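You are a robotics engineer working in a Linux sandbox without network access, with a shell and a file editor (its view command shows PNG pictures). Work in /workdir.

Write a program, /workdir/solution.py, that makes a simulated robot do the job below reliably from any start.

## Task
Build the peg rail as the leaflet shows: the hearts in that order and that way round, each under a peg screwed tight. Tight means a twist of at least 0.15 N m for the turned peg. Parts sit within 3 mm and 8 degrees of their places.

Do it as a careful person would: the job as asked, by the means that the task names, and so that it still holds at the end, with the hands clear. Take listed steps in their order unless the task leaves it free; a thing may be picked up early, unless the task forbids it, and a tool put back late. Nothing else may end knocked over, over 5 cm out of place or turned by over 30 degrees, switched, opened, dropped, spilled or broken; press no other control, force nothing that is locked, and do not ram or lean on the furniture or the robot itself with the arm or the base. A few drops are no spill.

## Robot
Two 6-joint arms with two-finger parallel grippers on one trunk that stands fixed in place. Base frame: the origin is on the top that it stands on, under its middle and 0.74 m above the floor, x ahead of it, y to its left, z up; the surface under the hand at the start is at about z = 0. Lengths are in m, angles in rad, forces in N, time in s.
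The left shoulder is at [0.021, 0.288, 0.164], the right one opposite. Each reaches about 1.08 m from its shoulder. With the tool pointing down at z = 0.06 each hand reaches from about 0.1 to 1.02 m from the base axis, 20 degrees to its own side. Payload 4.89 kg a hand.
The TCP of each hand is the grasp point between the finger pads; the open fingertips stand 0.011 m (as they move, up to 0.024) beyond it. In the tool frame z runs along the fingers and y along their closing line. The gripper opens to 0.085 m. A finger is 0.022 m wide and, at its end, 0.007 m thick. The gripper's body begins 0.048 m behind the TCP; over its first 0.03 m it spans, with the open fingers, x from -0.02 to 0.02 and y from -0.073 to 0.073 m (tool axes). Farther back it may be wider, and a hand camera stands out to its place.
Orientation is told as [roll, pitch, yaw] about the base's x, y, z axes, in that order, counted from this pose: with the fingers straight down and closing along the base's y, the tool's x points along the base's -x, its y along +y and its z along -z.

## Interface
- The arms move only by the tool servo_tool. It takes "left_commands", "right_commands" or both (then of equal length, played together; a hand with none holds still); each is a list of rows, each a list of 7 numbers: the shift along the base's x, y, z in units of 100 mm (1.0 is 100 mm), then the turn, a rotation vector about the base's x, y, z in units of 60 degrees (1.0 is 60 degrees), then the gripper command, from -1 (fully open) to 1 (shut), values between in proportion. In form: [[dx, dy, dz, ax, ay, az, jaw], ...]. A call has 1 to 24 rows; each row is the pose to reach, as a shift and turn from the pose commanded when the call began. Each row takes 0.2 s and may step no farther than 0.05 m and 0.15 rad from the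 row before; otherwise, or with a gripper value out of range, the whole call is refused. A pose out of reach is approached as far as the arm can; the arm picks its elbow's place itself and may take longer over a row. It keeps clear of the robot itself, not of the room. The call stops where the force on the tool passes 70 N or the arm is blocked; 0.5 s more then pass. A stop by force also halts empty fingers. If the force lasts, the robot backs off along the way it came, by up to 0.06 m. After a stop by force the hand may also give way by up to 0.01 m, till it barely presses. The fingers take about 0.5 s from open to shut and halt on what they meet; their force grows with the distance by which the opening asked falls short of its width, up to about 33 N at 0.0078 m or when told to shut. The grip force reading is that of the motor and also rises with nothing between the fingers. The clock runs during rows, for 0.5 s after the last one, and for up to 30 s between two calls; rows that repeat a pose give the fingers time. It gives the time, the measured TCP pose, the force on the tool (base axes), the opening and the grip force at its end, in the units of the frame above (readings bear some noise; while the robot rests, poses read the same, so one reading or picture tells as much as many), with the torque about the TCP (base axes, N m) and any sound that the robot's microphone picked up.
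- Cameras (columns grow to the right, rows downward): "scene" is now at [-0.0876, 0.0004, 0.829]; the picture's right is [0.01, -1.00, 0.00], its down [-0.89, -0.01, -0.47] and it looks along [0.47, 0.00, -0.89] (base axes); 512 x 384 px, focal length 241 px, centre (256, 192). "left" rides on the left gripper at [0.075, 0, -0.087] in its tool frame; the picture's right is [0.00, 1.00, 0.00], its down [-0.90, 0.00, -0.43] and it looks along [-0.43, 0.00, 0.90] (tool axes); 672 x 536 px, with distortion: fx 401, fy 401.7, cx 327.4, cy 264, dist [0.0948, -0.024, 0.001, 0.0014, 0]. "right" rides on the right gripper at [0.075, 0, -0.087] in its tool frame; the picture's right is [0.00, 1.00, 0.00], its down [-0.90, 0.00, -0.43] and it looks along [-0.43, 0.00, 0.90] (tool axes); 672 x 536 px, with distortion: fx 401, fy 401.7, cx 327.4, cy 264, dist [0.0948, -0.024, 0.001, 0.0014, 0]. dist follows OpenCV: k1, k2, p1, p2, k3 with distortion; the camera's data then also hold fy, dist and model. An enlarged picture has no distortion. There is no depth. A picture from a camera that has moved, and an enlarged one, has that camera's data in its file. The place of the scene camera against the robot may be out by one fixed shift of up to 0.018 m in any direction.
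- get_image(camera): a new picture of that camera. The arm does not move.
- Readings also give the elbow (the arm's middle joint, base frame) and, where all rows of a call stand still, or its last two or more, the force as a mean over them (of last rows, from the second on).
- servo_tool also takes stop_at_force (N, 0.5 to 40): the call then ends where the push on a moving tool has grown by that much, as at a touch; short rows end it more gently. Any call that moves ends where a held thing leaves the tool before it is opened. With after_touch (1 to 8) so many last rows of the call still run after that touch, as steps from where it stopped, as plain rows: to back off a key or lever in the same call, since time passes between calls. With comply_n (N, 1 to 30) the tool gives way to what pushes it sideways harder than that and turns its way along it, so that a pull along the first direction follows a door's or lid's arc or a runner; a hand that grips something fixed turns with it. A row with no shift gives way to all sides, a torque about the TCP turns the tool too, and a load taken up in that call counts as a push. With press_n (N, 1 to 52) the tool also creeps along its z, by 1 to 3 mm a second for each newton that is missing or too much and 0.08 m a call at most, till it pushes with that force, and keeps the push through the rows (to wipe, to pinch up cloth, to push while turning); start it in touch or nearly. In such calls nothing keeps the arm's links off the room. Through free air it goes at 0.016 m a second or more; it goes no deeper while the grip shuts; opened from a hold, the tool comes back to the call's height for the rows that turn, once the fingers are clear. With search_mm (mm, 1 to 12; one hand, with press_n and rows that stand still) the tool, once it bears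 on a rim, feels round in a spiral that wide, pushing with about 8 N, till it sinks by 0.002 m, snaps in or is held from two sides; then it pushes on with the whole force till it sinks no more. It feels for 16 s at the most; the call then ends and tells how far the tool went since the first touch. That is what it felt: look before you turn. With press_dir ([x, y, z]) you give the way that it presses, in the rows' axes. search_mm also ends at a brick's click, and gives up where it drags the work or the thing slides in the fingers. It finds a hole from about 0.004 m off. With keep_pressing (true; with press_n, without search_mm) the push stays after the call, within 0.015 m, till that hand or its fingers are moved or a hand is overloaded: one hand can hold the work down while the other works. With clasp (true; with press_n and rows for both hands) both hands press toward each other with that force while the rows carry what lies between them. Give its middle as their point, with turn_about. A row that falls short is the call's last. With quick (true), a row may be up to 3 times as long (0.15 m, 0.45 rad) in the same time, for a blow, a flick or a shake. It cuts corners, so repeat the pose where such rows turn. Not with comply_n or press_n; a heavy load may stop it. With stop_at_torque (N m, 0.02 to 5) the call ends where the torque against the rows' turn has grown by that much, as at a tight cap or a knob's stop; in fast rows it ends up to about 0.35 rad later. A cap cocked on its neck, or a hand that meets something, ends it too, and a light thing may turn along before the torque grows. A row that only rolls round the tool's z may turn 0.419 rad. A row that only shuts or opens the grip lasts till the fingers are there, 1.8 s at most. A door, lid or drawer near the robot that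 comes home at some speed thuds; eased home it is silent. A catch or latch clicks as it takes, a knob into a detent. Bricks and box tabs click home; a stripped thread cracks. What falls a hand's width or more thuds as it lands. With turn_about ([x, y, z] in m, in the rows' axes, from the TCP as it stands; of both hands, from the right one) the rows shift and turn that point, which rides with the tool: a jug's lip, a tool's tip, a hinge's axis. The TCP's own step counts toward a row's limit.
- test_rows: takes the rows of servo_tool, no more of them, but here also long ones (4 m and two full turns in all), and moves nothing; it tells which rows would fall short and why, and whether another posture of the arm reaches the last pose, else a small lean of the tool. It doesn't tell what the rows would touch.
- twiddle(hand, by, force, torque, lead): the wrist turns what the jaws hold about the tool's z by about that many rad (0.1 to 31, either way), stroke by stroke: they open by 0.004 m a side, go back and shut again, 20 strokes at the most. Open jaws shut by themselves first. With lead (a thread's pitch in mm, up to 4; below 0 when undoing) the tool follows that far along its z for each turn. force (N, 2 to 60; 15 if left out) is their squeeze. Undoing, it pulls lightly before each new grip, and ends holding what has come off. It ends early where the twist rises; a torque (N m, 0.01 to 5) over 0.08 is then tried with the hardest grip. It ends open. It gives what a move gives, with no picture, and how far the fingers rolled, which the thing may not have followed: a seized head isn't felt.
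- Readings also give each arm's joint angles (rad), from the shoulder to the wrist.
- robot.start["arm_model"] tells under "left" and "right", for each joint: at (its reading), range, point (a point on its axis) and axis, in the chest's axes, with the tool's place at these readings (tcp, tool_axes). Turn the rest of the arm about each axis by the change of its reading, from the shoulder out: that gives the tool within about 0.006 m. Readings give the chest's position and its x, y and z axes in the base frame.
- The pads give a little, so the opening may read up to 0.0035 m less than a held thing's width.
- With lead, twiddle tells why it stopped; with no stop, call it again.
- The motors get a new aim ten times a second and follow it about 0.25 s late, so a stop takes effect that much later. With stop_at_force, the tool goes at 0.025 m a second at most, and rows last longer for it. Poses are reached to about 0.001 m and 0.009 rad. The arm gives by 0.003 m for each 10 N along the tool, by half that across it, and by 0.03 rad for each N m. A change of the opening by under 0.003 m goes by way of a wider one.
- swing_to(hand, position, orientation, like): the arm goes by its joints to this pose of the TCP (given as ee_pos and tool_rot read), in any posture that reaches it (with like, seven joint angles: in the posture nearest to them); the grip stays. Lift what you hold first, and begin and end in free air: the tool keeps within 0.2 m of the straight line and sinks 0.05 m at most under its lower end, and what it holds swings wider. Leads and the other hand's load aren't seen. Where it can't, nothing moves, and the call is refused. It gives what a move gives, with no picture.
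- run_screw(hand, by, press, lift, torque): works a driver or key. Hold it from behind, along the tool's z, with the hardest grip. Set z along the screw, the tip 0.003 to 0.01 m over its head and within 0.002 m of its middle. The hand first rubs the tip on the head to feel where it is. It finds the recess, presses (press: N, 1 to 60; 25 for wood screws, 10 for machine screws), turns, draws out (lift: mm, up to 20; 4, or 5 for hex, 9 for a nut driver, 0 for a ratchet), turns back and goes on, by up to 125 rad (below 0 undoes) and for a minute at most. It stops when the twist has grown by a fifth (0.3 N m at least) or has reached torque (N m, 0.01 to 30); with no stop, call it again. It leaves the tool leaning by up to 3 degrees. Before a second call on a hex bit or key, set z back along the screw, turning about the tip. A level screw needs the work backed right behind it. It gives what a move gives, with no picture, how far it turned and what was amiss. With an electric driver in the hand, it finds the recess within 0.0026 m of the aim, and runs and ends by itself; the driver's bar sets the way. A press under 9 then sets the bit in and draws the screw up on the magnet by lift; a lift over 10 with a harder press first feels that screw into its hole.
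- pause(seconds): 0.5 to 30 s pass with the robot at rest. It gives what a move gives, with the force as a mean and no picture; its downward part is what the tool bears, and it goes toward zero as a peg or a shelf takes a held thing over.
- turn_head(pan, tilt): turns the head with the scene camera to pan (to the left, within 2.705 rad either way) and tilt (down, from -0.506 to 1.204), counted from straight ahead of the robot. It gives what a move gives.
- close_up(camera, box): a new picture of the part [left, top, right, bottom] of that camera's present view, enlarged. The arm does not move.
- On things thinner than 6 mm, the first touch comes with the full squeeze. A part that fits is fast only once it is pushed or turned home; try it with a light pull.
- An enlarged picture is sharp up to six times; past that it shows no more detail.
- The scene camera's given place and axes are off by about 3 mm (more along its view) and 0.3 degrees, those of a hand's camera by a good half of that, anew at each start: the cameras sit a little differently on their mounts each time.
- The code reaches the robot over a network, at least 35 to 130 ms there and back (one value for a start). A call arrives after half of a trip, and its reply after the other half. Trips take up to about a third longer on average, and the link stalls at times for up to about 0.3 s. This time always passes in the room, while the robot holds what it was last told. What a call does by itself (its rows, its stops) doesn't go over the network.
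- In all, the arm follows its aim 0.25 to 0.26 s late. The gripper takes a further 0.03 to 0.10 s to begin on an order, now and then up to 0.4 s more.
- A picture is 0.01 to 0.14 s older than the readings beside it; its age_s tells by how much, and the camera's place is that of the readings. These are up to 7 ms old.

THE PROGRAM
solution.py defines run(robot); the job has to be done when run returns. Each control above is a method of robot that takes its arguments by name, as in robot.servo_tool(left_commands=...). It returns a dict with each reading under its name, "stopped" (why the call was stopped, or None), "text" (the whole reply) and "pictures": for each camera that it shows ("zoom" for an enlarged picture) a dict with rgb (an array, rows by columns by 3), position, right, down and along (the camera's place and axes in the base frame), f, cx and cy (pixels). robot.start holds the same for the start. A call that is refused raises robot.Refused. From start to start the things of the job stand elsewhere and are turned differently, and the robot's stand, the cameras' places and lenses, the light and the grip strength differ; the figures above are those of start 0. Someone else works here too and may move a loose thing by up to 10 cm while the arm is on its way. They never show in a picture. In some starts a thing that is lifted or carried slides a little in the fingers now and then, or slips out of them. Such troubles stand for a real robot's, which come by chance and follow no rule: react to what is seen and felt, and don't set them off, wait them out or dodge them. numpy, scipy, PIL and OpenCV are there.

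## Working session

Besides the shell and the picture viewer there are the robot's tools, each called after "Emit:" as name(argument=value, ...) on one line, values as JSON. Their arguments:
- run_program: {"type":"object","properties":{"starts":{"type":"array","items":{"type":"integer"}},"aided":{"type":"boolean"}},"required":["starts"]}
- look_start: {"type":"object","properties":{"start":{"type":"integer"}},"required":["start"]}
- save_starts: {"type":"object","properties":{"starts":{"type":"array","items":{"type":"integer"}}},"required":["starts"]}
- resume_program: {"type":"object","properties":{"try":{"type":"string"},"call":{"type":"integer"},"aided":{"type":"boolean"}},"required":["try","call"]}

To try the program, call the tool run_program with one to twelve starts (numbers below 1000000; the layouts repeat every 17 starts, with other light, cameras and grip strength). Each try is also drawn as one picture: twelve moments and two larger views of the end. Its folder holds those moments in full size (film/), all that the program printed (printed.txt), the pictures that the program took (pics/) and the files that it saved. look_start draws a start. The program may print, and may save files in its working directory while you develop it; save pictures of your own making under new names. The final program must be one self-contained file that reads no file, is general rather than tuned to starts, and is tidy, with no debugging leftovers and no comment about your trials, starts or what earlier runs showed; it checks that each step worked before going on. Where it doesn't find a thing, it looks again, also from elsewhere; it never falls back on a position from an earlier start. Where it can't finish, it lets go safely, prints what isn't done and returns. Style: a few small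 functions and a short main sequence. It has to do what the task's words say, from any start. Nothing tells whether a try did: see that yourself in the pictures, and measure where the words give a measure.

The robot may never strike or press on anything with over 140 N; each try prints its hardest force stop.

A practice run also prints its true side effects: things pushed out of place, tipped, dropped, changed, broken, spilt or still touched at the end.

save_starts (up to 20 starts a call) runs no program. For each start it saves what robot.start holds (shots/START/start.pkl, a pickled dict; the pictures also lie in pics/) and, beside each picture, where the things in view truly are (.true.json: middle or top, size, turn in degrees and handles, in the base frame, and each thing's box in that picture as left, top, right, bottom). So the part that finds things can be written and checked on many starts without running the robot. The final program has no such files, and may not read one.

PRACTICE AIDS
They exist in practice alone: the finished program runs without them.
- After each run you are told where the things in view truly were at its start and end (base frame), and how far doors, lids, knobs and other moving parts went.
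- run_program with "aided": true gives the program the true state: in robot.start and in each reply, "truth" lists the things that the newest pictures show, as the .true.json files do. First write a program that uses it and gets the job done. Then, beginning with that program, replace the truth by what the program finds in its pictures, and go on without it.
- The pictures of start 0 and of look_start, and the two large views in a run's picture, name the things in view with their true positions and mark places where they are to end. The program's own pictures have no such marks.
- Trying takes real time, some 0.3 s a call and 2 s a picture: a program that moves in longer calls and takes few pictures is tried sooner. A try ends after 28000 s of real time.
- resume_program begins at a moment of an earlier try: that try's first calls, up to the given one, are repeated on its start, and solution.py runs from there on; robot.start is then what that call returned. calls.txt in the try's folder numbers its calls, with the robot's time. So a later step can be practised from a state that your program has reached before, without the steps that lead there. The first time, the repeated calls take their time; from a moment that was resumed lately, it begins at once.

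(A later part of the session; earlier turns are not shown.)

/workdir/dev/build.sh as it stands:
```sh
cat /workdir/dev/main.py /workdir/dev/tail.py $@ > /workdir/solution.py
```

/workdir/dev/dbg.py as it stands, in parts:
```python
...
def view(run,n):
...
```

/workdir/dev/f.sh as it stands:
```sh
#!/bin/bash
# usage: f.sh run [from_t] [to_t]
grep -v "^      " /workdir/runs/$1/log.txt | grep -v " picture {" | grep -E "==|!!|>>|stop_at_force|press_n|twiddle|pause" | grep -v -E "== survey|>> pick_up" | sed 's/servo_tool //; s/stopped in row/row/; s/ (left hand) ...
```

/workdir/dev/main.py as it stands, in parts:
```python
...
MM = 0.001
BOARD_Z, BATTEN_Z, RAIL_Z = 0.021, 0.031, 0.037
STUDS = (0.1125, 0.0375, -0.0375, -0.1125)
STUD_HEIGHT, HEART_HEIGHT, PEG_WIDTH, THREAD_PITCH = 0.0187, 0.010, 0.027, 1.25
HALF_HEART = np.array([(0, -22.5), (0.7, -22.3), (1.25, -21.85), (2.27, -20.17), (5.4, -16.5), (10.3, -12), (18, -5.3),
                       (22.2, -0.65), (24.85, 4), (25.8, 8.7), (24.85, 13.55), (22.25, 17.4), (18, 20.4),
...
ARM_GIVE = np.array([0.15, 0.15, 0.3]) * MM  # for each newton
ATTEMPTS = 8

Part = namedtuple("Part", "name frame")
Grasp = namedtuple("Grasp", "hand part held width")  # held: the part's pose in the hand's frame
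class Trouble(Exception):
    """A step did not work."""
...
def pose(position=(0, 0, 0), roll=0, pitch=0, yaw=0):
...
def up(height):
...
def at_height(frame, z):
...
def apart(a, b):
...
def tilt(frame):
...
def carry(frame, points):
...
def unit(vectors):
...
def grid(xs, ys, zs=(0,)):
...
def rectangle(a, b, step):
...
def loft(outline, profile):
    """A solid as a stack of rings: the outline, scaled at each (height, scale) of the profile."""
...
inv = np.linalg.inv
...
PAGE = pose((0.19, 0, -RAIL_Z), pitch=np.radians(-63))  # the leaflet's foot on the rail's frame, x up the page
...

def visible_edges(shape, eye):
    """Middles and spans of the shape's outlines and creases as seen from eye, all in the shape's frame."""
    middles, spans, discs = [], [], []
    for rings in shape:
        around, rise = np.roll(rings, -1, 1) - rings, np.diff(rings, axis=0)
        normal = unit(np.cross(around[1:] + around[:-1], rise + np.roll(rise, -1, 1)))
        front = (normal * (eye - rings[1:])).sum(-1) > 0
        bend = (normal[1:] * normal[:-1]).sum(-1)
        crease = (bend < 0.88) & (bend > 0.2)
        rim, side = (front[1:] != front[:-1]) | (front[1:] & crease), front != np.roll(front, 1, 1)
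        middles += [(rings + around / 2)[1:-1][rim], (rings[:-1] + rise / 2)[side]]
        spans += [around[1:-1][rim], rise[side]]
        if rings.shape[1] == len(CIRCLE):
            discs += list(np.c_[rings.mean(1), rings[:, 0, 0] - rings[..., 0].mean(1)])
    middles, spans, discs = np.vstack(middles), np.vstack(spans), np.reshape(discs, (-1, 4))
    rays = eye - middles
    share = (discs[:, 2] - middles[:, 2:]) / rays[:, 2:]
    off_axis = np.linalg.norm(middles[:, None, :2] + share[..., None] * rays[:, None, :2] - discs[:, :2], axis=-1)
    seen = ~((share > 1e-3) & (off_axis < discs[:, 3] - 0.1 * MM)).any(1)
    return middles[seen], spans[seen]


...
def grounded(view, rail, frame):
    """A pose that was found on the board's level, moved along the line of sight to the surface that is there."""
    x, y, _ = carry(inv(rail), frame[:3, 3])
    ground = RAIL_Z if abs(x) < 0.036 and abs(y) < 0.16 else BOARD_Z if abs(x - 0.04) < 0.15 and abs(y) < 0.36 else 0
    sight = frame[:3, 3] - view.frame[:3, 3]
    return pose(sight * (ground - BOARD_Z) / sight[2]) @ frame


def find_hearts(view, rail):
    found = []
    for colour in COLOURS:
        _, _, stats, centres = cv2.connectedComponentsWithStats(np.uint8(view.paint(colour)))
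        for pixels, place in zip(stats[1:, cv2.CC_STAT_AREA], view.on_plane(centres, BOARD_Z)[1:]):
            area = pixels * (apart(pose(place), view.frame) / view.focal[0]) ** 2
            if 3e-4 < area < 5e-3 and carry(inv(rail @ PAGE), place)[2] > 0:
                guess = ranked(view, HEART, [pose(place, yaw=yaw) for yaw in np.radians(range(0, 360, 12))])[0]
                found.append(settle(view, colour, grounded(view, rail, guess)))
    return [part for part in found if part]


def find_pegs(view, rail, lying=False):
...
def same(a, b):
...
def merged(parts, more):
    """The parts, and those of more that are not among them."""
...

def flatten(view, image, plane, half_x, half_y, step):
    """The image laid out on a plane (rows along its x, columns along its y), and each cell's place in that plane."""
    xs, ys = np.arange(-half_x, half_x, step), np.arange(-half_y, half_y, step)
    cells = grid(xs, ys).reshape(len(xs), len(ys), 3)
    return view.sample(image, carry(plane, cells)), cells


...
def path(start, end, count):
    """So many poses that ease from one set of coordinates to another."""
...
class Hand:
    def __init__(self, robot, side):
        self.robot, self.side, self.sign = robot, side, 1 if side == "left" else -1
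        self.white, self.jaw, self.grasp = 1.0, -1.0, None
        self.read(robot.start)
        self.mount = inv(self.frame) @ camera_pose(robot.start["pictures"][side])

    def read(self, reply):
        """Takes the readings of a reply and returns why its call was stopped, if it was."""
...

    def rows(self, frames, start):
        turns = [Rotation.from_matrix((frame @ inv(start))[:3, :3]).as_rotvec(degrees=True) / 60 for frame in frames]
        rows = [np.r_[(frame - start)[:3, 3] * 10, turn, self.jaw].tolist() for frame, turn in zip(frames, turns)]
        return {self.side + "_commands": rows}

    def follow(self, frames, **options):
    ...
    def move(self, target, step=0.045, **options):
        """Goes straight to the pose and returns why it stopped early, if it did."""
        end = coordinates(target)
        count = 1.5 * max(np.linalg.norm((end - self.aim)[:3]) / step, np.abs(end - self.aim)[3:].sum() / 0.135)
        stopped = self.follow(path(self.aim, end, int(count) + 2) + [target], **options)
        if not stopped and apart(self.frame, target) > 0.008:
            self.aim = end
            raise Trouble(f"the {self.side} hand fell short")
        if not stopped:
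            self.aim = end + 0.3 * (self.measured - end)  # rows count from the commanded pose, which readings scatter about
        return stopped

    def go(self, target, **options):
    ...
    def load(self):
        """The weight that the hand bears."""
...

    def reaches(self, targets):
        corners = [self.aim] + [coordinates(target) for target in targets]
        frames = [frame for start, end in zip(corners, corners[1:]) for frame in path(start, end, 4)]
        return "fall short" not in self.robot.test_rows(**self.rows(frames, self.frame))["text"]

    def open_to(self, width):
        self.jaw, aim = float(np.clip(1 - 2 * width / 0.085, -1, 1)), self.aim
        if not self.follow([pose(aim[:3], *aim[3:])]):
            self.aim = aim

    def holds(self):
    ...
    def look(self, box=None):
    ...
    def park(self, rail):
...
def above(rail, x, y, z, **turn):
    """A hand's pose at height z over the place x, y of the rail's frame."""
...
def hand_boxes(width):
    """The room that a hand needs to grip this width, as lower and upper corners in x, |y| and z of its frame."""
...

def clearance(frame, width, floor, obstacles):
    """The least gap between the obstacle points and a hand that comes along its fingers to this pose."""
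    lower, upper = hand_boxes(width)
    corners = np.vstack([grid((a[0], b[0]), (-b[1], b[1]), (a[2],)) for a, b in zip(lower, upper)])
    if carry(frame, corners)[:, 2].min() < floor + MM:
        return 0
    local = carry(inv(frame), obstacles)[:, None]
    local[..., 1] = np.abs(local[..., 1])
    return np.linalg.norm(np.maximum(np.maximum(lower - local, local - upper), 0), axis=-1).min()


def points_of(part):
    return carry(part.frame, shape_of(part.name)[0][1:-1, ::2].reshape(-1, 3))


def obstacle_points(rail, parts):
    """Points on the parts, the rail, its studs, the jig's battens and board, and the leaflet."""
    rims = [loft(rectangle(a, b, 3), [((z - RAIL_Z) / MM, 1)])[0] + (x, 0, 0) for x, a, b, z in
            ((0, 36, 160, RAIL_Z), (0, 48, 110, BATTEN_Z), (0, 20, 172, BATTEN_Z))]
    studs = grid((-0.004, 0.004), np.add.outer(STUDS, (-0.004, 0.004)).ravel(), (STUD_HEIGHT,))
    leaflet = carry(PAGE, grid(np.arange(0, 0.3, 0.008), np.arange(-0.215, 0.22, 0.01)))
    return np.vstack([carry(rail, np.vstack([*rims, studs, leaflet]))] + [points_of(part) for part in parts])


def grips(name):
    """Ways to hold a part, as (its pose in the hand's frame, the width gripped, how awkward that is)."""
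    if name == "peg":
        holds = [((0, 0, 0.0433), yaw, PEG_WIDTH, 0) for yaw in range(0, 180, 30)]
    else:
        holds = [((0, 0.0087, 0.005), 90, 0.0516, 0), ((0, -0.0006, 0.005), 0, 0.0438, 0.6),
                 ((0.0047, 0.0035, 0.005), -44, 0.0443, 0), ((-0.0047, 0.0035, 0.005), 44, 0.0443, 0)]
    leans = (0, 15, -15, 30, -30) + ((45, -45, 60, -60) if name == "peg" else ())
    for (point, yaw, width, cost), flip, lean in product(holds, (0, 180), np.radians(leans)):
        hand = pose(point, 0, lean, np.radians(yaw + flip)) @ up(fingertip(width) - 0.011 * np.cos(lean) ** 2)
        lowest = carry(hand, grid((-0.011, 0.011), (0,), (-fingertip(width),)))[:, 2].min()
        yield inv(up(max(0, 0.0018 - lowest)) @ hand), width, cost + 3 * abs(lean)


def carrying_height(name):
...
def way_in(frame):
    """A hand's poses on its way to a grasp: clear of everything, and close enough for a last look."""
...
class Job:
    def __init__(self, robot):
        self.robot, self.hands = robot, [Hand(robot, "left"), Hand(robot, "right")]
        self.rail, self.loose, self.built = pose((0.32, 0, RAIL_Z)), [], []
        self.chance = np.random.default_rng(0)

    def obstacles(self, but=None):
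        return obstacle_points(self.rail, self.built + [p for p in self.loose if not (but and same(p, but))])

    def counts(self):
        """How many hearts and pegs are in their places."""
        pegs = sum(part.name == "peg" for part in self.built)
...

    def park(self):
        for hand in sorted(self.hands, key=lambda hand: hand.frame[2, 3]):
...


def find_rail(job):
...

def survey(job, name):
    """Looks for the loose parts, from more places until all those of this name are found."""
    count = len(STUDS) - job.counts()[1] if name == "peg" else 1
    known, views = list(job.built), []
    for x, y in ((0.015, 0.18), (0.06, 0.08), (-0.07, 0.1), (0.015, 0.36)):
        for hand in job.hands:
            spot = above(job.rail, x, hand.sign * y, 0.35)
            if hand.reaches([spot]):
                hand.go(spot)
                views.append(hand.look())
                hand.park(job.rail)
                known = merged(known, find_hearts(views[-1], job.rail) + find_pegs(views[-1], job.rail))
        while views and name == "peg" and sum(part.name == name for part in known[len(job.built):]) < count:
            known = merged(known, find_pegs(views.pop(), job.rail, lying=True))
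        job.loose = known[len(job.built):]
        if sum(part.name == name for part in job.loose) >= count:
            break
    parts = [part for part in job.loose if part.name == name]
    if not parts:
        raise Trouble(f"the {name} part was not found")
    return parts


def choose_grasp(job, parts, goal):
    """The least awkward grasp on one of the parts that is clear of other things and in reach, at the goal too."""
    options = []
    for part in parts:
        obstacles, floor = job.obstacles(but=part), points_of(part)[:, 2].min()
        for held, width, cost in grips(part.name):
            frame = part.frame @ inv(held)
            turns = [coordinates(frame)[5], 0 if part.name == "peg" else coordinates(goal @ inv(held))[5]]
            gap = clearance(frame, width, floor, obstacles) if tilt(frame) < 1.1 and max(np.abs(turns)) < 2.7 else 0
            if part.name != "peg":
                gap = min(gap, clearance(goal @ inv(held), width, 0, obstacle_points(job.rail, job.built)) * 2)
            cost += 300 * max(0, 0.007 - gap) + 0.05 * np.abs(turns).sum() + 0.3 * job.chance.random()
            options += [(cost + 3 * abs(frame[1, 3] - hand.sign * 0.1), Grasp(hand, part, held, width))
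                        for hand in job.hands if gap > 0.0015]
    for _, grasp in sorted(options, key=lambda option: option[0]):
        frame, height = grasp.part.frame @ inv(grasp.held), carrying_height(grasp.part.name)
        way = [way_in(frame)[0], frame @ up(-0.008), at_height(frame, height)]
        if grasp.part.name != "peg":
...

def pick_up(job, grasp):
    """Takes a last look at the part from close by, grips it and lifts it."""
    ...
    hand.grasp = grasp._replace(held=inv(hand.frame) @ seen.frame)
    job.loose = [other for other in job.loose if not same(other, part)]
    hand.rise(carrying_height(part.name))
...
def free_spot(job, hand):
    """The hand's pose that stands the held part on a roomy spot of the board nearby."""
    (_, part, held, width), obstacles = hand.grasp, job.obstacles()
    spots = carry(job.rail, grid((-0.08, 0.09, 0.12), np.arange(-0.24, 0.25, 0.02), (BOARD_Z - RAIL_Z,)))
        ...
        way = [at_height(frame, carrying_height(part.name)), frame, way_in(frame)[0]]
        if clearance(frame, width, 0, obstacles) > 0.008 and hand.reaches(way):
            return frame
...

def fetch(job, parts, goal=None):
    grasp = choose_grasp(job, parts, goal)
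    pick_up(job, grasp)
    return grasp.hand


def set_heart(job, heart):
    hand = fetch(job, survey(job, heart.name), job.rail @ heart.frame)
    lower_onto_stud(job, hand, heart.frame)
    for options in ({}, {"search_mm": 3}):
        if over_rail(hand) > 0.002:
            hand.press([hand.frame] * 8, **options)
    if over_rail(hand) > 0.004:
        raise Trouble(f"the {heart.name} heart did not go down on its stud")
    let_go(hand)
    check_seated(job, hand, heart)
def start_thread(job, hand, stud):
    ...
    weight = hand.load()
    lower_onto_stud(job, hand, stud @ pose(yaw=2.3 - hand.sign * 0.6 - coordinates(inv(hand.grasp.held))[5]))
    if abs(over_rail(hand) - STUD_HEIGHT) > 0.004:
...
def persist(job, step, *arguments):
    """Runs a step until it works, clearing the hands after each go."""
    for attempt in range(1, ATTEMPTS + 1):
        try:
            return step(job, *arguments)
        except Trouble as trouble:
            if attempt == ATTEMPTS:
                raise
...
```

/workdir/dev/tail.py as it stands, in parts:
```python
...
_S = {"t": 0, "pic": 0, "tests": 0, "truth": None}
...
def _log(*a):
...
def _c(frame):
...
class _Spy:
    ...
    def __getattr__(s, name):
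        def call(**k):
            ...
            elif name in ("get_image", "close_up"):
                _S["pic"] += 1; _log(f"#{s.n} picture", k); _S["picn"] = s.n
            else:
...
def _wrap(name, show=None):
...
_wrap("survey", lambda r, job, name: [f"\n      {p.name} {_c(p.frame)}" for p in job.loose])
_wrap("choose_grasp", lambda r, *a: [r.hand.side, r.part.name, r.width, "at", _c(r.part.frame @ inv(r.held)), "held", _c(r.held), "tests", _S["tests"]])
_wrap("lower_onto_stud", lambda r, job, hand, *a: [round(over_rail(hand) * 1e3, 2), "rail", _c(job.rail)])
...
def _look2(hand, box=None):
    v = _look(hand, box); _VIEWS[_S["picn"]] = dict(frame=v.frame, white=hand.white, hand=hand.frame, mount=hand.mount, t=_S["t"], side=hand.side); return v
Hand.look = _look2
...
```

```bash
cd /workdir; for s in 17 18 19 20 21 22; do echo "-- $s"; grep -E "== lower_onto" runs/016_start$s/log.txt | awk '{printf "%s ", $(NF-9>0?0:0) ? "" : ""}' >/dev/null; grep -E "== lower_onto" runs/016_start$s/log.txt | sed 's/.*lower_onto_stud //; s/ rail.*//' | tr '\n' ' '; echo; grep "== held" runs/016_start$s/log.txt | python3 -c "
import sys,re
import numpy as np
for l in sys.stdin:
    a=[np.array(x.split(),float) for x in re.findall(r'\[([-\d. ]+)\]',l)]
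    if np.abs(a[2]).max()>1.8 or np.abs(a[3][:2]).max()>2.5 or float(l.split()[-1])<0.42: print(re.sub(' +',' ',l.strip()))
"; done; dev/f.sh 016_start17 360 620
```

```text
-- 17
6.16 -0.28 5.52 -0.16 17.26 16.48 17.89 16.81 
-- 18
5.82 -0.3 -0.49 -0.57 18.41 18.18 17.4 17.15 
[ 462.3] == held [ -2.07 -0.11 -56.16 1.05 2.97 29.85] change [-2.22 -0.25 -0.57] [-0.64 3.41 -0.21] agree 0.48
-- 19
5.41 5.53 -0.7 -0.73 17.04 17.94 17.27 17.2 
[ 278.1] == held [ -7.82 -1.85 -22.2 0.2 0.29 -78.44] change [ 0.22 -2.47 0.32] [ 0.17 -0.03 11.51] agree 0.77
-- 20
-0.09 -0.72 0.47 -0.65 17.31 17.88 17.45 17.6 
[ 319.9] == held [ -1.99 -0.69 -55.96 -0.31 2.33 30.89] change [-2.01 -0.2 -0.13] [-0.26 2.44 0.68] agree 0.57
[ 722.4] == held [ -0.09 0.23 -57.33 0.33 0.19 -0.75] change [ 0.2 2.46 -0.24] [ 0.62 0.07 -0.79] agree 0.48
-- 21
-0.32 -0.64 6.11 5.4 18.07 17.14 18.1 16.52 
-- 22
1.06 0.37 -0.19 0.25 17.45 18.25 17.02 17.72 
[ 142.7] == held [ -0.35 -6.07 -24.19 -12.15 9.91 -44.28] change [ 1.93 -1.02 0.23] [-1.66 0.75 0.71] agree 0.79
[ 363.3] == held [ -1.7 -0.15 -56.03 -1.96 1.96 -29.67] change [-2.41 -0.05 -0.04] [-0.09 2.81 0.13] agree 0.48
[ 361.4] #182 right 13 {'press_n': 5, 'press_dir': [0, 0, -1]} [310.7 49.2 109.8] [ 0.06 -0.11 -96.89] F [-0.1, -0.8, 5.8] w 0.0268 
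[ 362.6] #183 pause right {'seconds': 0.6} [310.7 49.2 109.7] [ 0.06 -0.11 -96.89] F [-0.4, -0.99, 5.9] w 0.0268 
[ 366.1] #186 pause right {'seconds': 0.6} [310.3 48.8 112.3] [ 0. 0.11 -96.6 ] F [0.01, -0.2, -2.26] w 0.0268 
[ 368.6] >> tighten
[ 374.2] #190 right 21 {'saf': 10} [309.5 47.1 108.8] [ 0.11 -0.23 -0.52] F [-0.8, 0.2, -0.1] w 0.0453 
[ 434.0] #191 twiddle right {'by': 31, 'force': 20, 'torque': 0.25, 'lead': 1.25} [309.1 47.8 104.9] [ 0.11 -0.69 -101.18] F [-0.06, -0.26, -0.09] w 0.0398 ['fingers rolled=17.453']
[ 507.5] #192 twiddle right {'by': 31, 'force': 20, 'torque': 0.25, 'lead': 1.25} [309.7 47.9 102. ] [-0.52 0.97 66.92] F [-0.03, -0.08, 0.1] w 0.0393 the twist at the wrist rose to the torque asked f
[ 510.1] == seen peg [309.7 46.94 47. 0. 0. -0.38] change [ 0.17 -0.1 0. ] agree 0.7
[ 517.2] >> screw_peg
[ 531.9] == choose_grasp right peg 0.027 at [ 458.76 -165.91 76.78 0. 0. -59.1 ] held [ -0. 0. -55.77 0. 0. 60. ] tests 19 (0.6s)
[ 540.5] == seen peg [ 457.08 -165.24 21. 0. 0. 1.14] change [ 0.6 -0.47 0. ] agree 0.56
[ 545.0] #213 right 4 {'saf': 5} [ 458.2 -165.6 77.8] [ 0. 0. -59.01] F [0.5, -0.5, -1.0] w 0.0451 
[ 548.2] >> start_thread
[ 549.4] #216 pause right {'seconds': 0.6} [ 458.8 -165.4 175.1] [ 0. 0. -59.01] F [0.04, 0.1, -0.25] w 0.0263 
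[ 560.4] == held [ -0.27 -0.27 -57.59 -0.57 -0.09 59.8 ] change [ 0.7 0.45 -0.79] [-0.21 -0.54 -0.36] agree 0.47
[ 562.2] == held [ -0.73 -0.32 -57.43 -0.17 0.18 58.88] change [-0.46 -0.05 0.16] [-0.03 0.49 -0.92] agree 0.46
[ 565.5] #224 right 11 {'saf': 5} [309.2 -26.9 110.9] [ 0.29 0.4 167.3 ] F [-0.7, 0.0, 0.6] w 0.0263 row 6: TOUCH
[ 565.5] == lower_onto_stud 16.48 rail [309.97 -65.4 37. 0. 0. -0.06] (0.6s)
[ 570.5] #225 right 22 {'press_n': 5, 'press_dir': [0, 0, -1]} [310.8 -26.9 110.4] [ 0. -0.4 1.72] F [-0.5, -1.3, 5.1] w 0.0263 
[ 573.7] #226 right 13 {'press_n': 5, 'press_dir': [0, 0, -1]} [309.7 -28.1 110. ] [ 0.52 -0.63 -96.31] F [-0.7, -0.1, 4.4] w 0.0263 
[ 574.9] #227 pause right {'seconds': 0.6} [309.7 -28.1 110. ] [ 0.52 -0.63 -96.31] F [-0.86, -0.52, 3.68] w 0.0263 
[ 578.4] #230 pause right {'seconds': 0.6} [309.4 -28.8 112.2] [ 0.4 -0.4 -96.09] F [0.03, 0.27, -3.06] w 0.0263 
[ 580.5] >> tighten
[ 586.1] #234 right 21 {'saf': 10} [309.9 -28.2 109.9] [ 0.23 0. -0.29] F [-0.3, -0.1, -0.3] w 0.0453 
```

```bash
cd /workdir; stat -c '%y %n' runs/016_start*/solution.py runs/016_start*/film.png runs/016_start*/printed.txt | cut -c12-19,36- | sort | head -20; ls runs/016_start18/film | head -20; tail -5 runs/016_start18/printed.txt | cut -c1-200
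```

```text
00:00:00 runs/016_start17/film.png
00:00:00 runs/016_start18/film.png
00:00:00 runs/016_start19/film.png
00:00:00 runs/016_start20/film.png
00:00:00 runs/016_start21/film.png
00:00:00 runs/016_start22/film.png
14:09:02 runs/016_start17/solution.py
14:09:02 runs/016_start18/solution.py
14:09:02 runs/016_start20/solution.py
14:09:02 runs/016_start21/solution.py
14:09:20 runs/016_start19/solution.py
14:09:23 runs/016_start22/solution.py
14:23:07 runs/016_start21/printed.txt
14:23:27 runs/016_start20/printed.txt
14:23:33 runs/016_start22/printed.txt
14:23:41 runs/016_start17/printed.txt
14:23:45 runs/016_start19/printed.txt
14:24:46 runs/016_start18/printed.txt
00_0s.png
01_35s.png
02_77s.png
03_118s.png
04_170s.png
05_242s.png
06_299s.png
07_415s.png
08_652s.png
09_888s.png
10_1105s.png
11_1257s.png
Trying again, as no grasp on the red part is clear and in reach.
Trying again, as no grasp on the red part is clear and in reach.
Trying again, as no grasp on the red part is clear and in reach.
The peg rail is built.
t 1256.6 pictures 73 tests 39 cpu 63
```

View /workdir/runs/016_start18/film.png

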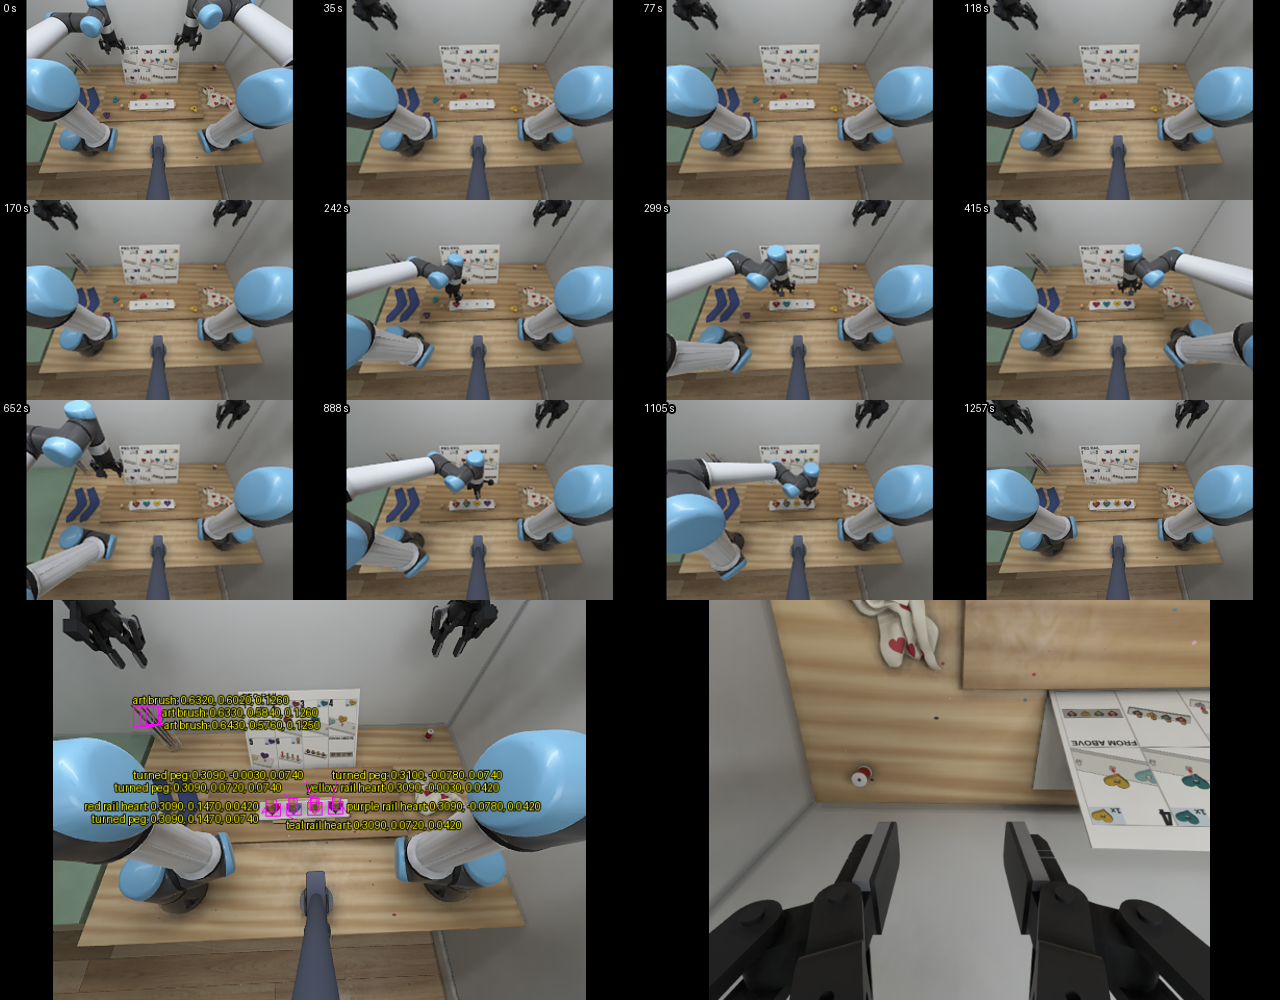

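```bash
cd /workdir/dev; python3 - <<'EOF'
from dbg import *
run='016_start17'
V=pickle.load(open(f'/workdir/runs/{run}/views.pkl','rb'))
ns=sorted(V)
v=view(run,27) if 27 in V else None
print(ns[:14], ns[-4:])
rail=pose((0.31,-0.065,RAIL_Z))
v=view(run,ns[8])
im,_=flatten(v,v.rgb,rail@PAGE@pose((0.15,0,0)),0.15,0.215,0.0006)
a=im[::-1,::-1]
w=view(run,ns[-5]); 
print([ (n,np.round(V[n]['hand'][:3,3],2)) for n in ns[-7:]])
w=view(run,[n for n in ns if V[n]['hand'][2,3]>0.3][-1])
b,_=flatten(w,w.rgb,rail@up(0.01),0.06,0.215,0.0006); b=b[::-1,::-1]
Image.fromarray(np.vstack([a,b])).save('/workdir/m.png')
EOF
```

```text
[7, 9, 11, 13, 17, 19, 21, 23, 27, 28, 32, 36, 43, 49] [296, 304, 306, 323]
[(281, array([ 0.31, -0.1 ,  0.17])), (286, array([0.32, 0.11, 0.35])), (290, array([ 0.32, -0.25,  0.35])), (296, array([ 0.34, -0.33,  0.15])), (304, array([ 0.31, -0.18,  0.17])), (306, array([ 0.31, -0.18,  0.12])), (323, array([ 0.31, -0.18,  0.17]))]
```

View /workdir/m.png

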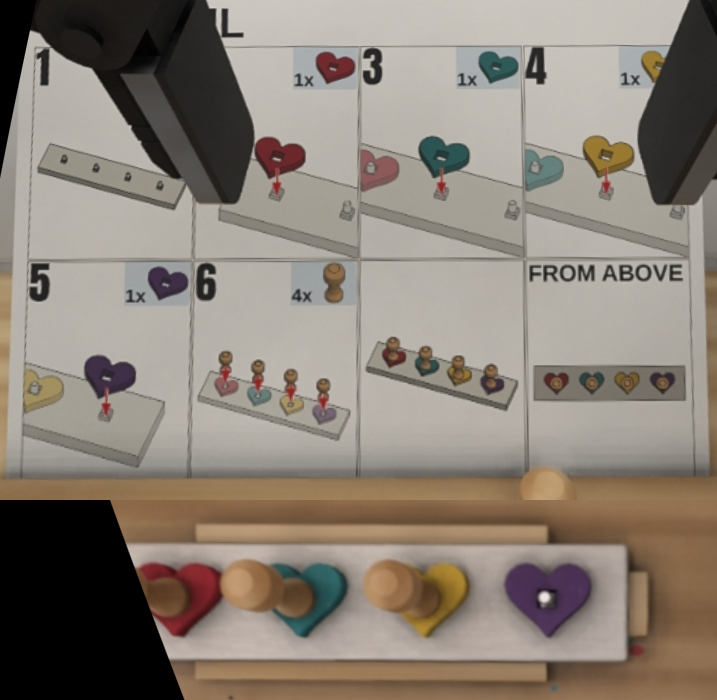

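```bash
cd /workdir/dev; cp main.py main_v2.py; python3 - <<'EOF'
s=open('main.py').read()
def rep(a,b,n=1):
    global s
    assert s.count(a)==n,(a,s.count(a))
    s=s.replace(a,b)
def between(a,b,new):
    global s
    i=s.index(a); j=s.index(b,i); s=s[:i]+new+s[j:]
rep('''BOARD_Z, BATTEN_Z, RAIL_Z = 0.021, 0.031, 0.037
''','''BOARD_Z, BATTEN_Z, RAIL_Z = 0.021, 0.031, 0.037
SLABS = ((0, 0.036, 0.16, RAIL_Z), (0, 0.048, 0.11, BATTEN_Z), (0, 0.02, 0.172, BATTEN_Z),
         (0.04, 0.15, 0.36, BOARD_Z))  # rail, battens, board: middle's x, half sizes in x and y, top
''')
rep('''def visible_edges(shape, eye):''','''def ground(rail, points):
    """The height of the rail, the jig or the table under the points."""
    x, y, _ = carry(inv(rail), points).T
    return np.max([top * (abs(x - middle) < a) * (abs(y) < b) for middle, a, b, top in SLABS], axis=0)


def visible_edges(shape, eye):''')
between('''    x, y, _ = carry(inv(rail), frame[:3, 3])''','''def find_hearts''','''    sight = frame[:3, 3] - view.frame[:3, 3]
    return pose(sight * (ground(rail, frame[:3, 3]) - BOARD_Z) / sight[2]) @ frame


''')
rep('''    def rows(self, frames, start):
        turns = [Rotation.from_matrix((frame @ inv(start))[:3, :3]).as_rotvec(degrees=True) / 60 for frame in frames]
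        rows = [np.r_[(frame - start)[:3, 3] * 10, turn, self.jaw].tolist() for frame, turn in zip(frames, turns)]
        return {self.side + "_commands": rows}
''','''    def winding(self, frame):
        """How far the wrist is turned from the middle of its range at this pose."""
        return (coordinates(frame)[5] - self.easy_yaw + np.pi) % (2 * np.pi) - np.pi

    def coordinates(self, frame):
        return np.r_[coordinates(frame)[:5], self.easy_yaw + self.winding(frame)]

    def rows(self, frames, start):
        rows, turn = [], np.zeros(3)
        for frame in frames:
            short = Rotation.from_matrix((frame @ inv(start))[:3, :3]).as_rotvec(degrees=True)
            turn = min(short, short - 360 * unit(short), key=lambda way: np.linalg.norm(way - turn))
            rows.append(np.r_[(frame - start)[:3, 3] * 10, turn / 60, self.jaw].tolist())
        return {self.side + "_commands": rows}
''')
rep('''        self.white, self.jaw, self.grasp = 1.0, -1.0, None
''','''        self.easy_yaw, self.white, self.jaw, self.grasp = -0.6 * self.sign, 1.0, -1.0, None
''')
rep("        end = coordinates(target)\n","        end = self.coordinates(target)\n")
between("    def reaches(self, targets):","    def open_to",'''    def reaches(self, rail, targets):
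        """Whether the hand gets to these poses one after the other, with its wrist staying about over the board."""
        corners = [self.aim] + [self.coordinates(target) for target in targets]
        frames = [frame for start, end in zip(corners, corners[1:]) for frame in path(start, end, 4)]
        x, y, _ = carry(inv(rail), [carry(frame, (0, 0, 0.24)) for frame in frames]).T
        if x.max() > 0.22 or abs(y).max() > 0.48:
            return False
        return "fall short" not in self.robot.test_rows(**self.rows(frames, self.frame))["text"]

''')
between("def clearance(","def points_of",'''def clearance(frame, width, rail, obstacles):
    """The least gap between the obstacle points and a hand that comes along its fingers to this pose."""
    lower, upper = hand_boxes(width)
    corners = carry(frame, np.vstack([grid((a[0], b[0]), (-b[1], -a[1], a[1], b[1]), a[2:]) for a, b in zip(lower, upper)]))
    if (corners[:, 2] < ground(rail, corners) + 0.5 * MM).any():
        return 0
    local = carry(inv(frame), obstacles)[:, None]
    local[..., 1] = np.abs(local[..., 1])
    return np.linalg.norm(np.maximum(np.maximum(lower - local, local - upper), 0), axis=-1).min()


''')
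between("def obstacle_points(","def grips",'''def obstacle_points(rail, parts, floor):
    """Points on the parts, the rail, its studs, the jig and the leaflet, as far as they stand above the floor."""
    rims = [loft(rectangle(a / MM, b / MM, 3), [(0, 1)])[0] + (x, 0, top - RAIL_Z) for x, a, b, top in SLABS]
    studs = grid((-0.004, 0.004), np.add.outer(STUDS, (-0.004, 0.004)).ravel(), (STUD_HEIGHT,))
    leaflet = carry(PAGE, grid(np.arange(0, 0.3, 0.008), np.arange(-0.215, 0.22, 0.01)))
    points = np.vstack([carry(rail, np.vstack([*rims, studs, leaflet]))] + [points_of(part) for part in parts])
    return points[points[:, 2] > floor + 0.003]


''')
rep('''    def obstacles(self, but=None):
        return obstacle_points(self.rail, self.built + [p for p in self.loose if not (but and same(p, but))])
''','''    def obstacles(self, floor, but=None):
        return obstacle_points(self.rail, self.built + [part for part in self.loose if part is not but], floor)
''')
rep("        self.chance = np.random.default_rng(0)\n","        self.attempt, self.chance = 1, np.random.default_rng(0)\n")
between("def survey(","def pick_up",'''def survey(job, name):
    """The loose parts of this name. Looks from more places until all parts of the kit are accounted for."""
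    known = list(job.built)
    for x, y in ((0.015, 0.18), (0.06, 0.08), (-0.07, 0.1), (0.015, 0.36)):
        views = []
        for hand in job.hands:
            spot = above(job.rail, x, hand.sign * y, 0.35)
            if hand.reaches(job.rail, [spot]):
                hand.go(spot)
                views.append(hand.look())
                hand.park(job.rail)
                known = merged(known, find_hearts(views[-1], job.rail) + find_pegs(views[-1], job.rail))
        while views and counts(known)[1] < len(STUDS):
            known = merged(known, find_pegs(views.pop(), job.rail, lying=True))
        if min(counts(known)) >= len(STUDS):
            break
    job.loose = known[len(job.built):]
    parts = [part for part in job.loose if part.name == name]
    if not parts:
        raise Trouble(f"the {name} part was not found")
    return parts


def rated_grasps(job, part, goal):
    """The grasps on the part that are clear of other things, at the goal too, each with how awkward it is."""
    obstacles = job.obstacles(points_of(part)[:, 2].min(), but=part)
    built = obstacle_points(job.rail, job.built, RAIL_Z)
    for held, width, cost in grips(part.name):
        frames = [place @ inv(held) for place in (part.frame, goal) if place is not None]
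        if tilt(frames[0]) < 1.1:
            gap = min(clearance(frame, width, job.rail, points) for frame, points in zip(frames, (obstacles, built)))
            cost += 300 * max(0, 0.007 - gap) + 0.3 * job.attempt * job.chance.random()
            for hand in job.hands:
                winding = np.abs([hand.winding(frame) for frame in frames])
                if gap > 0.0015 and winding.max() < 2.75:
                    yield cost + 0.05 * winding.sum() + 3 * abs(frames[0][1, 3] - hand.sign * 0.1), Grasp(hand, part, held, width)


def choose_grasp(job, parts, goal=None):
    """The least awkward grasp on one of the parts that is in reach, or None."""
    options = [option for part in parts for option in rated_grasps(job, part, goal)]
    for _, grasp in sorted(options, key=lambda option: option[0]):
        frame, height = grasp.part.frame @ inv(grasp.held), carrying_height(grasp.part.name)
        way = [way_in(frame)[0], frame @ up(-0.008), at_height(frame, height)]
        if goal is not None:
            way += [at_height(goal @ inv(grasp.held), height), goal @ inv(grasp.held)]
        if grasp.hand.reaches(job.rail, way):
            return grasp
    return None


''')
between('''    def counts(self):''','''    def park(self):''','')
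rep("def flatten(",'''def counts(parts):
    """How many of the parts are hearts and how many pegs."""
    pegs = sum(part.name == "peg" for part in parts)
    return len(parts) - pegs, pegs


def flatten(''')
rep("job.counts()","counts(job.built)",2)
rep("job.loose = [other for other in job.loose if not same(other, part)]","job.loose = [other for other in job.loose if other is not part]")
rep("hand.grasp, job.obstacles()","hand.grasp, job.obstacles(BOARD_Z)")
rep("if clearance(frame, width, 0, obstacles) > 0.008 and hand.reaches(way):","if clearance(frame, width, job.rail, obstacles) > 0.008 and hand.reaches(job.rail, way):")
between("def fetch(","def set_heart",'''def fetch(job, parts, goal=None):
    """Picks up one of the parts. If that can't be done as things lie, picks up what is to be moved first."""
    grasp = choose_grasp(job, parts, goal)
    if grasp:
        pick_up(job, grasp)
        return grasp.hand
    for other in sorted(job.loose, key=lambda other: apart(other.frame, parts[0].frame)):
        grasp = apart(other.frame, parts[0].frame) < 0.12 and choose_grasp(job, [other])
        if grasp:
            pick_up(job, grasp)
            raise Trouble(f"the {other.name} part has to be moved first")
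    raise Trouble(f"no grasp on the {parts[0].name} part is clear and in reach")


''')
rep("yaw=2.3 - hand.sign * 0.6 - coordinates","yaw=hand.easy_yaw + 2.3 - coordinates")
rep('''    for attempt in range(1, ATTEMPTS + 1):
        try:
            return step(job, *arguments)
        except Trouble as trouble:
            if attempt == ATTEMPTS:''','''    for job.attempt in range(1, ATTEMPTS + 1):
        try:
            return step(job, *arguments)
        except Trouble as trouble:
            if job.attempt == ATTEMPTS:''')
open('main.py','w').write(s)
t=open('tail.py').read()
t=t.replace('''_wrap("choose_grasp", lambda r, *a: [r.hand.side,''','''_wrap("choose_grasp", lambda r, *a: ["NONE"] if r is None else [r.hand.side,''')
t=t.replace('''_S["pic"] += 1;''','''_S["pic"] += 1; _S["truth"] = r.get("truth");''')
t=t.replace('''t=_S["t"], side=hand.side)''','''t=_S["t"], side=hand.side, truth=_S["truth"])''')
open('tail.py','w').write(t)
EOF
cat > xdrop.py <<'EOF'

# ---- practice only: lets each part fall once on its way, and skips the long tightening ----
_RNG = np.random.default_rng()
_ARM = {"on": False}
_follow = Hand.follow
def _follow2(hand, frames, **options):
    if _ARM["on"] and hand.holds() and not options and len(frames) > 3 and _RNG.random() < _ARM["p"]:
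        _ARM["on"] = False
        k = int(_RNG.integers(1, len(frames)))
        frames = frames[:min(k + 3, 22)]
        rows = hand.rows(frames, pose(hand.aim[:3], *hand.aim[3:]))
        for row in rows[hand.side + "_commands"][min(k, len(frames) - 2) - 1:]:
            row[6] = -1.0
        hand.read(hand.robot.servo_tool(**rows))
        _log("!! DROP", hand.grasp.part.name, _c(hand.frame))
        hand.jaw = -1.0; hand.grasp = None
        hand.robot.pause(seconds=2)
        return "dropped"
    if _ARM["on"] and hand.holds() and len(frames) > 3:
        _ARM["p"] += 0.45
    return _follow(hand, frames, **options)
Hand.follow = _follow2
def tighten(job, hand, stud):
    pass
_check = check_seated
def check_seated(job, hand, part):
    _check(job, hand, part._replace(frame=part.frame @ up(0.007)) if part.name == "peg" else part)
def _run(robot):
    job = Job(robot)
    find_rail(job)
    for hand in job.hands:
        persist(job, calibrate, hand)
    import io, contextlib
    out = []
    for name, y in list(zip(("red", "teal", "yellow", "purple"), STUDS)) + [("peg", y) for y in STUDS]:
        _ARM.update(on=True, p=0.25)
        try:
            with contextlib.redirect_stdout(io.StringIO()):
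                if name == "peg":
                    persist(job, screw_peg, Part("peg", pose((0, y, HEART_HEIGHT))))
                else:
                    persist(job, set_heart, Part(name, pose((0, y, 0), yaw=-np.pi / 2)))
            out.append(f"{name}:{job.attempt}")
        except Trouble as e:
            out.append(f"{name}:FAIL@{_S['t']:.0f} {e}")
            if name != "peg": job.built.append(Part(name, job.rail @ pose((0, y, 0), yaw=-np.pi / 2)))
            else: break
    print(out)
EOF
sed -i 's/^ATTEMPTS = 8/ATTEMPTS = 8/' main.py; echo "ATTEMPTS = 5" >> xdrop.py; sh build.sh xdrop.py; cd /tmp && python3 -c "
import sys; sys.path.insert(0,'/workdir'); import solution"
```

```text
(no output)
```

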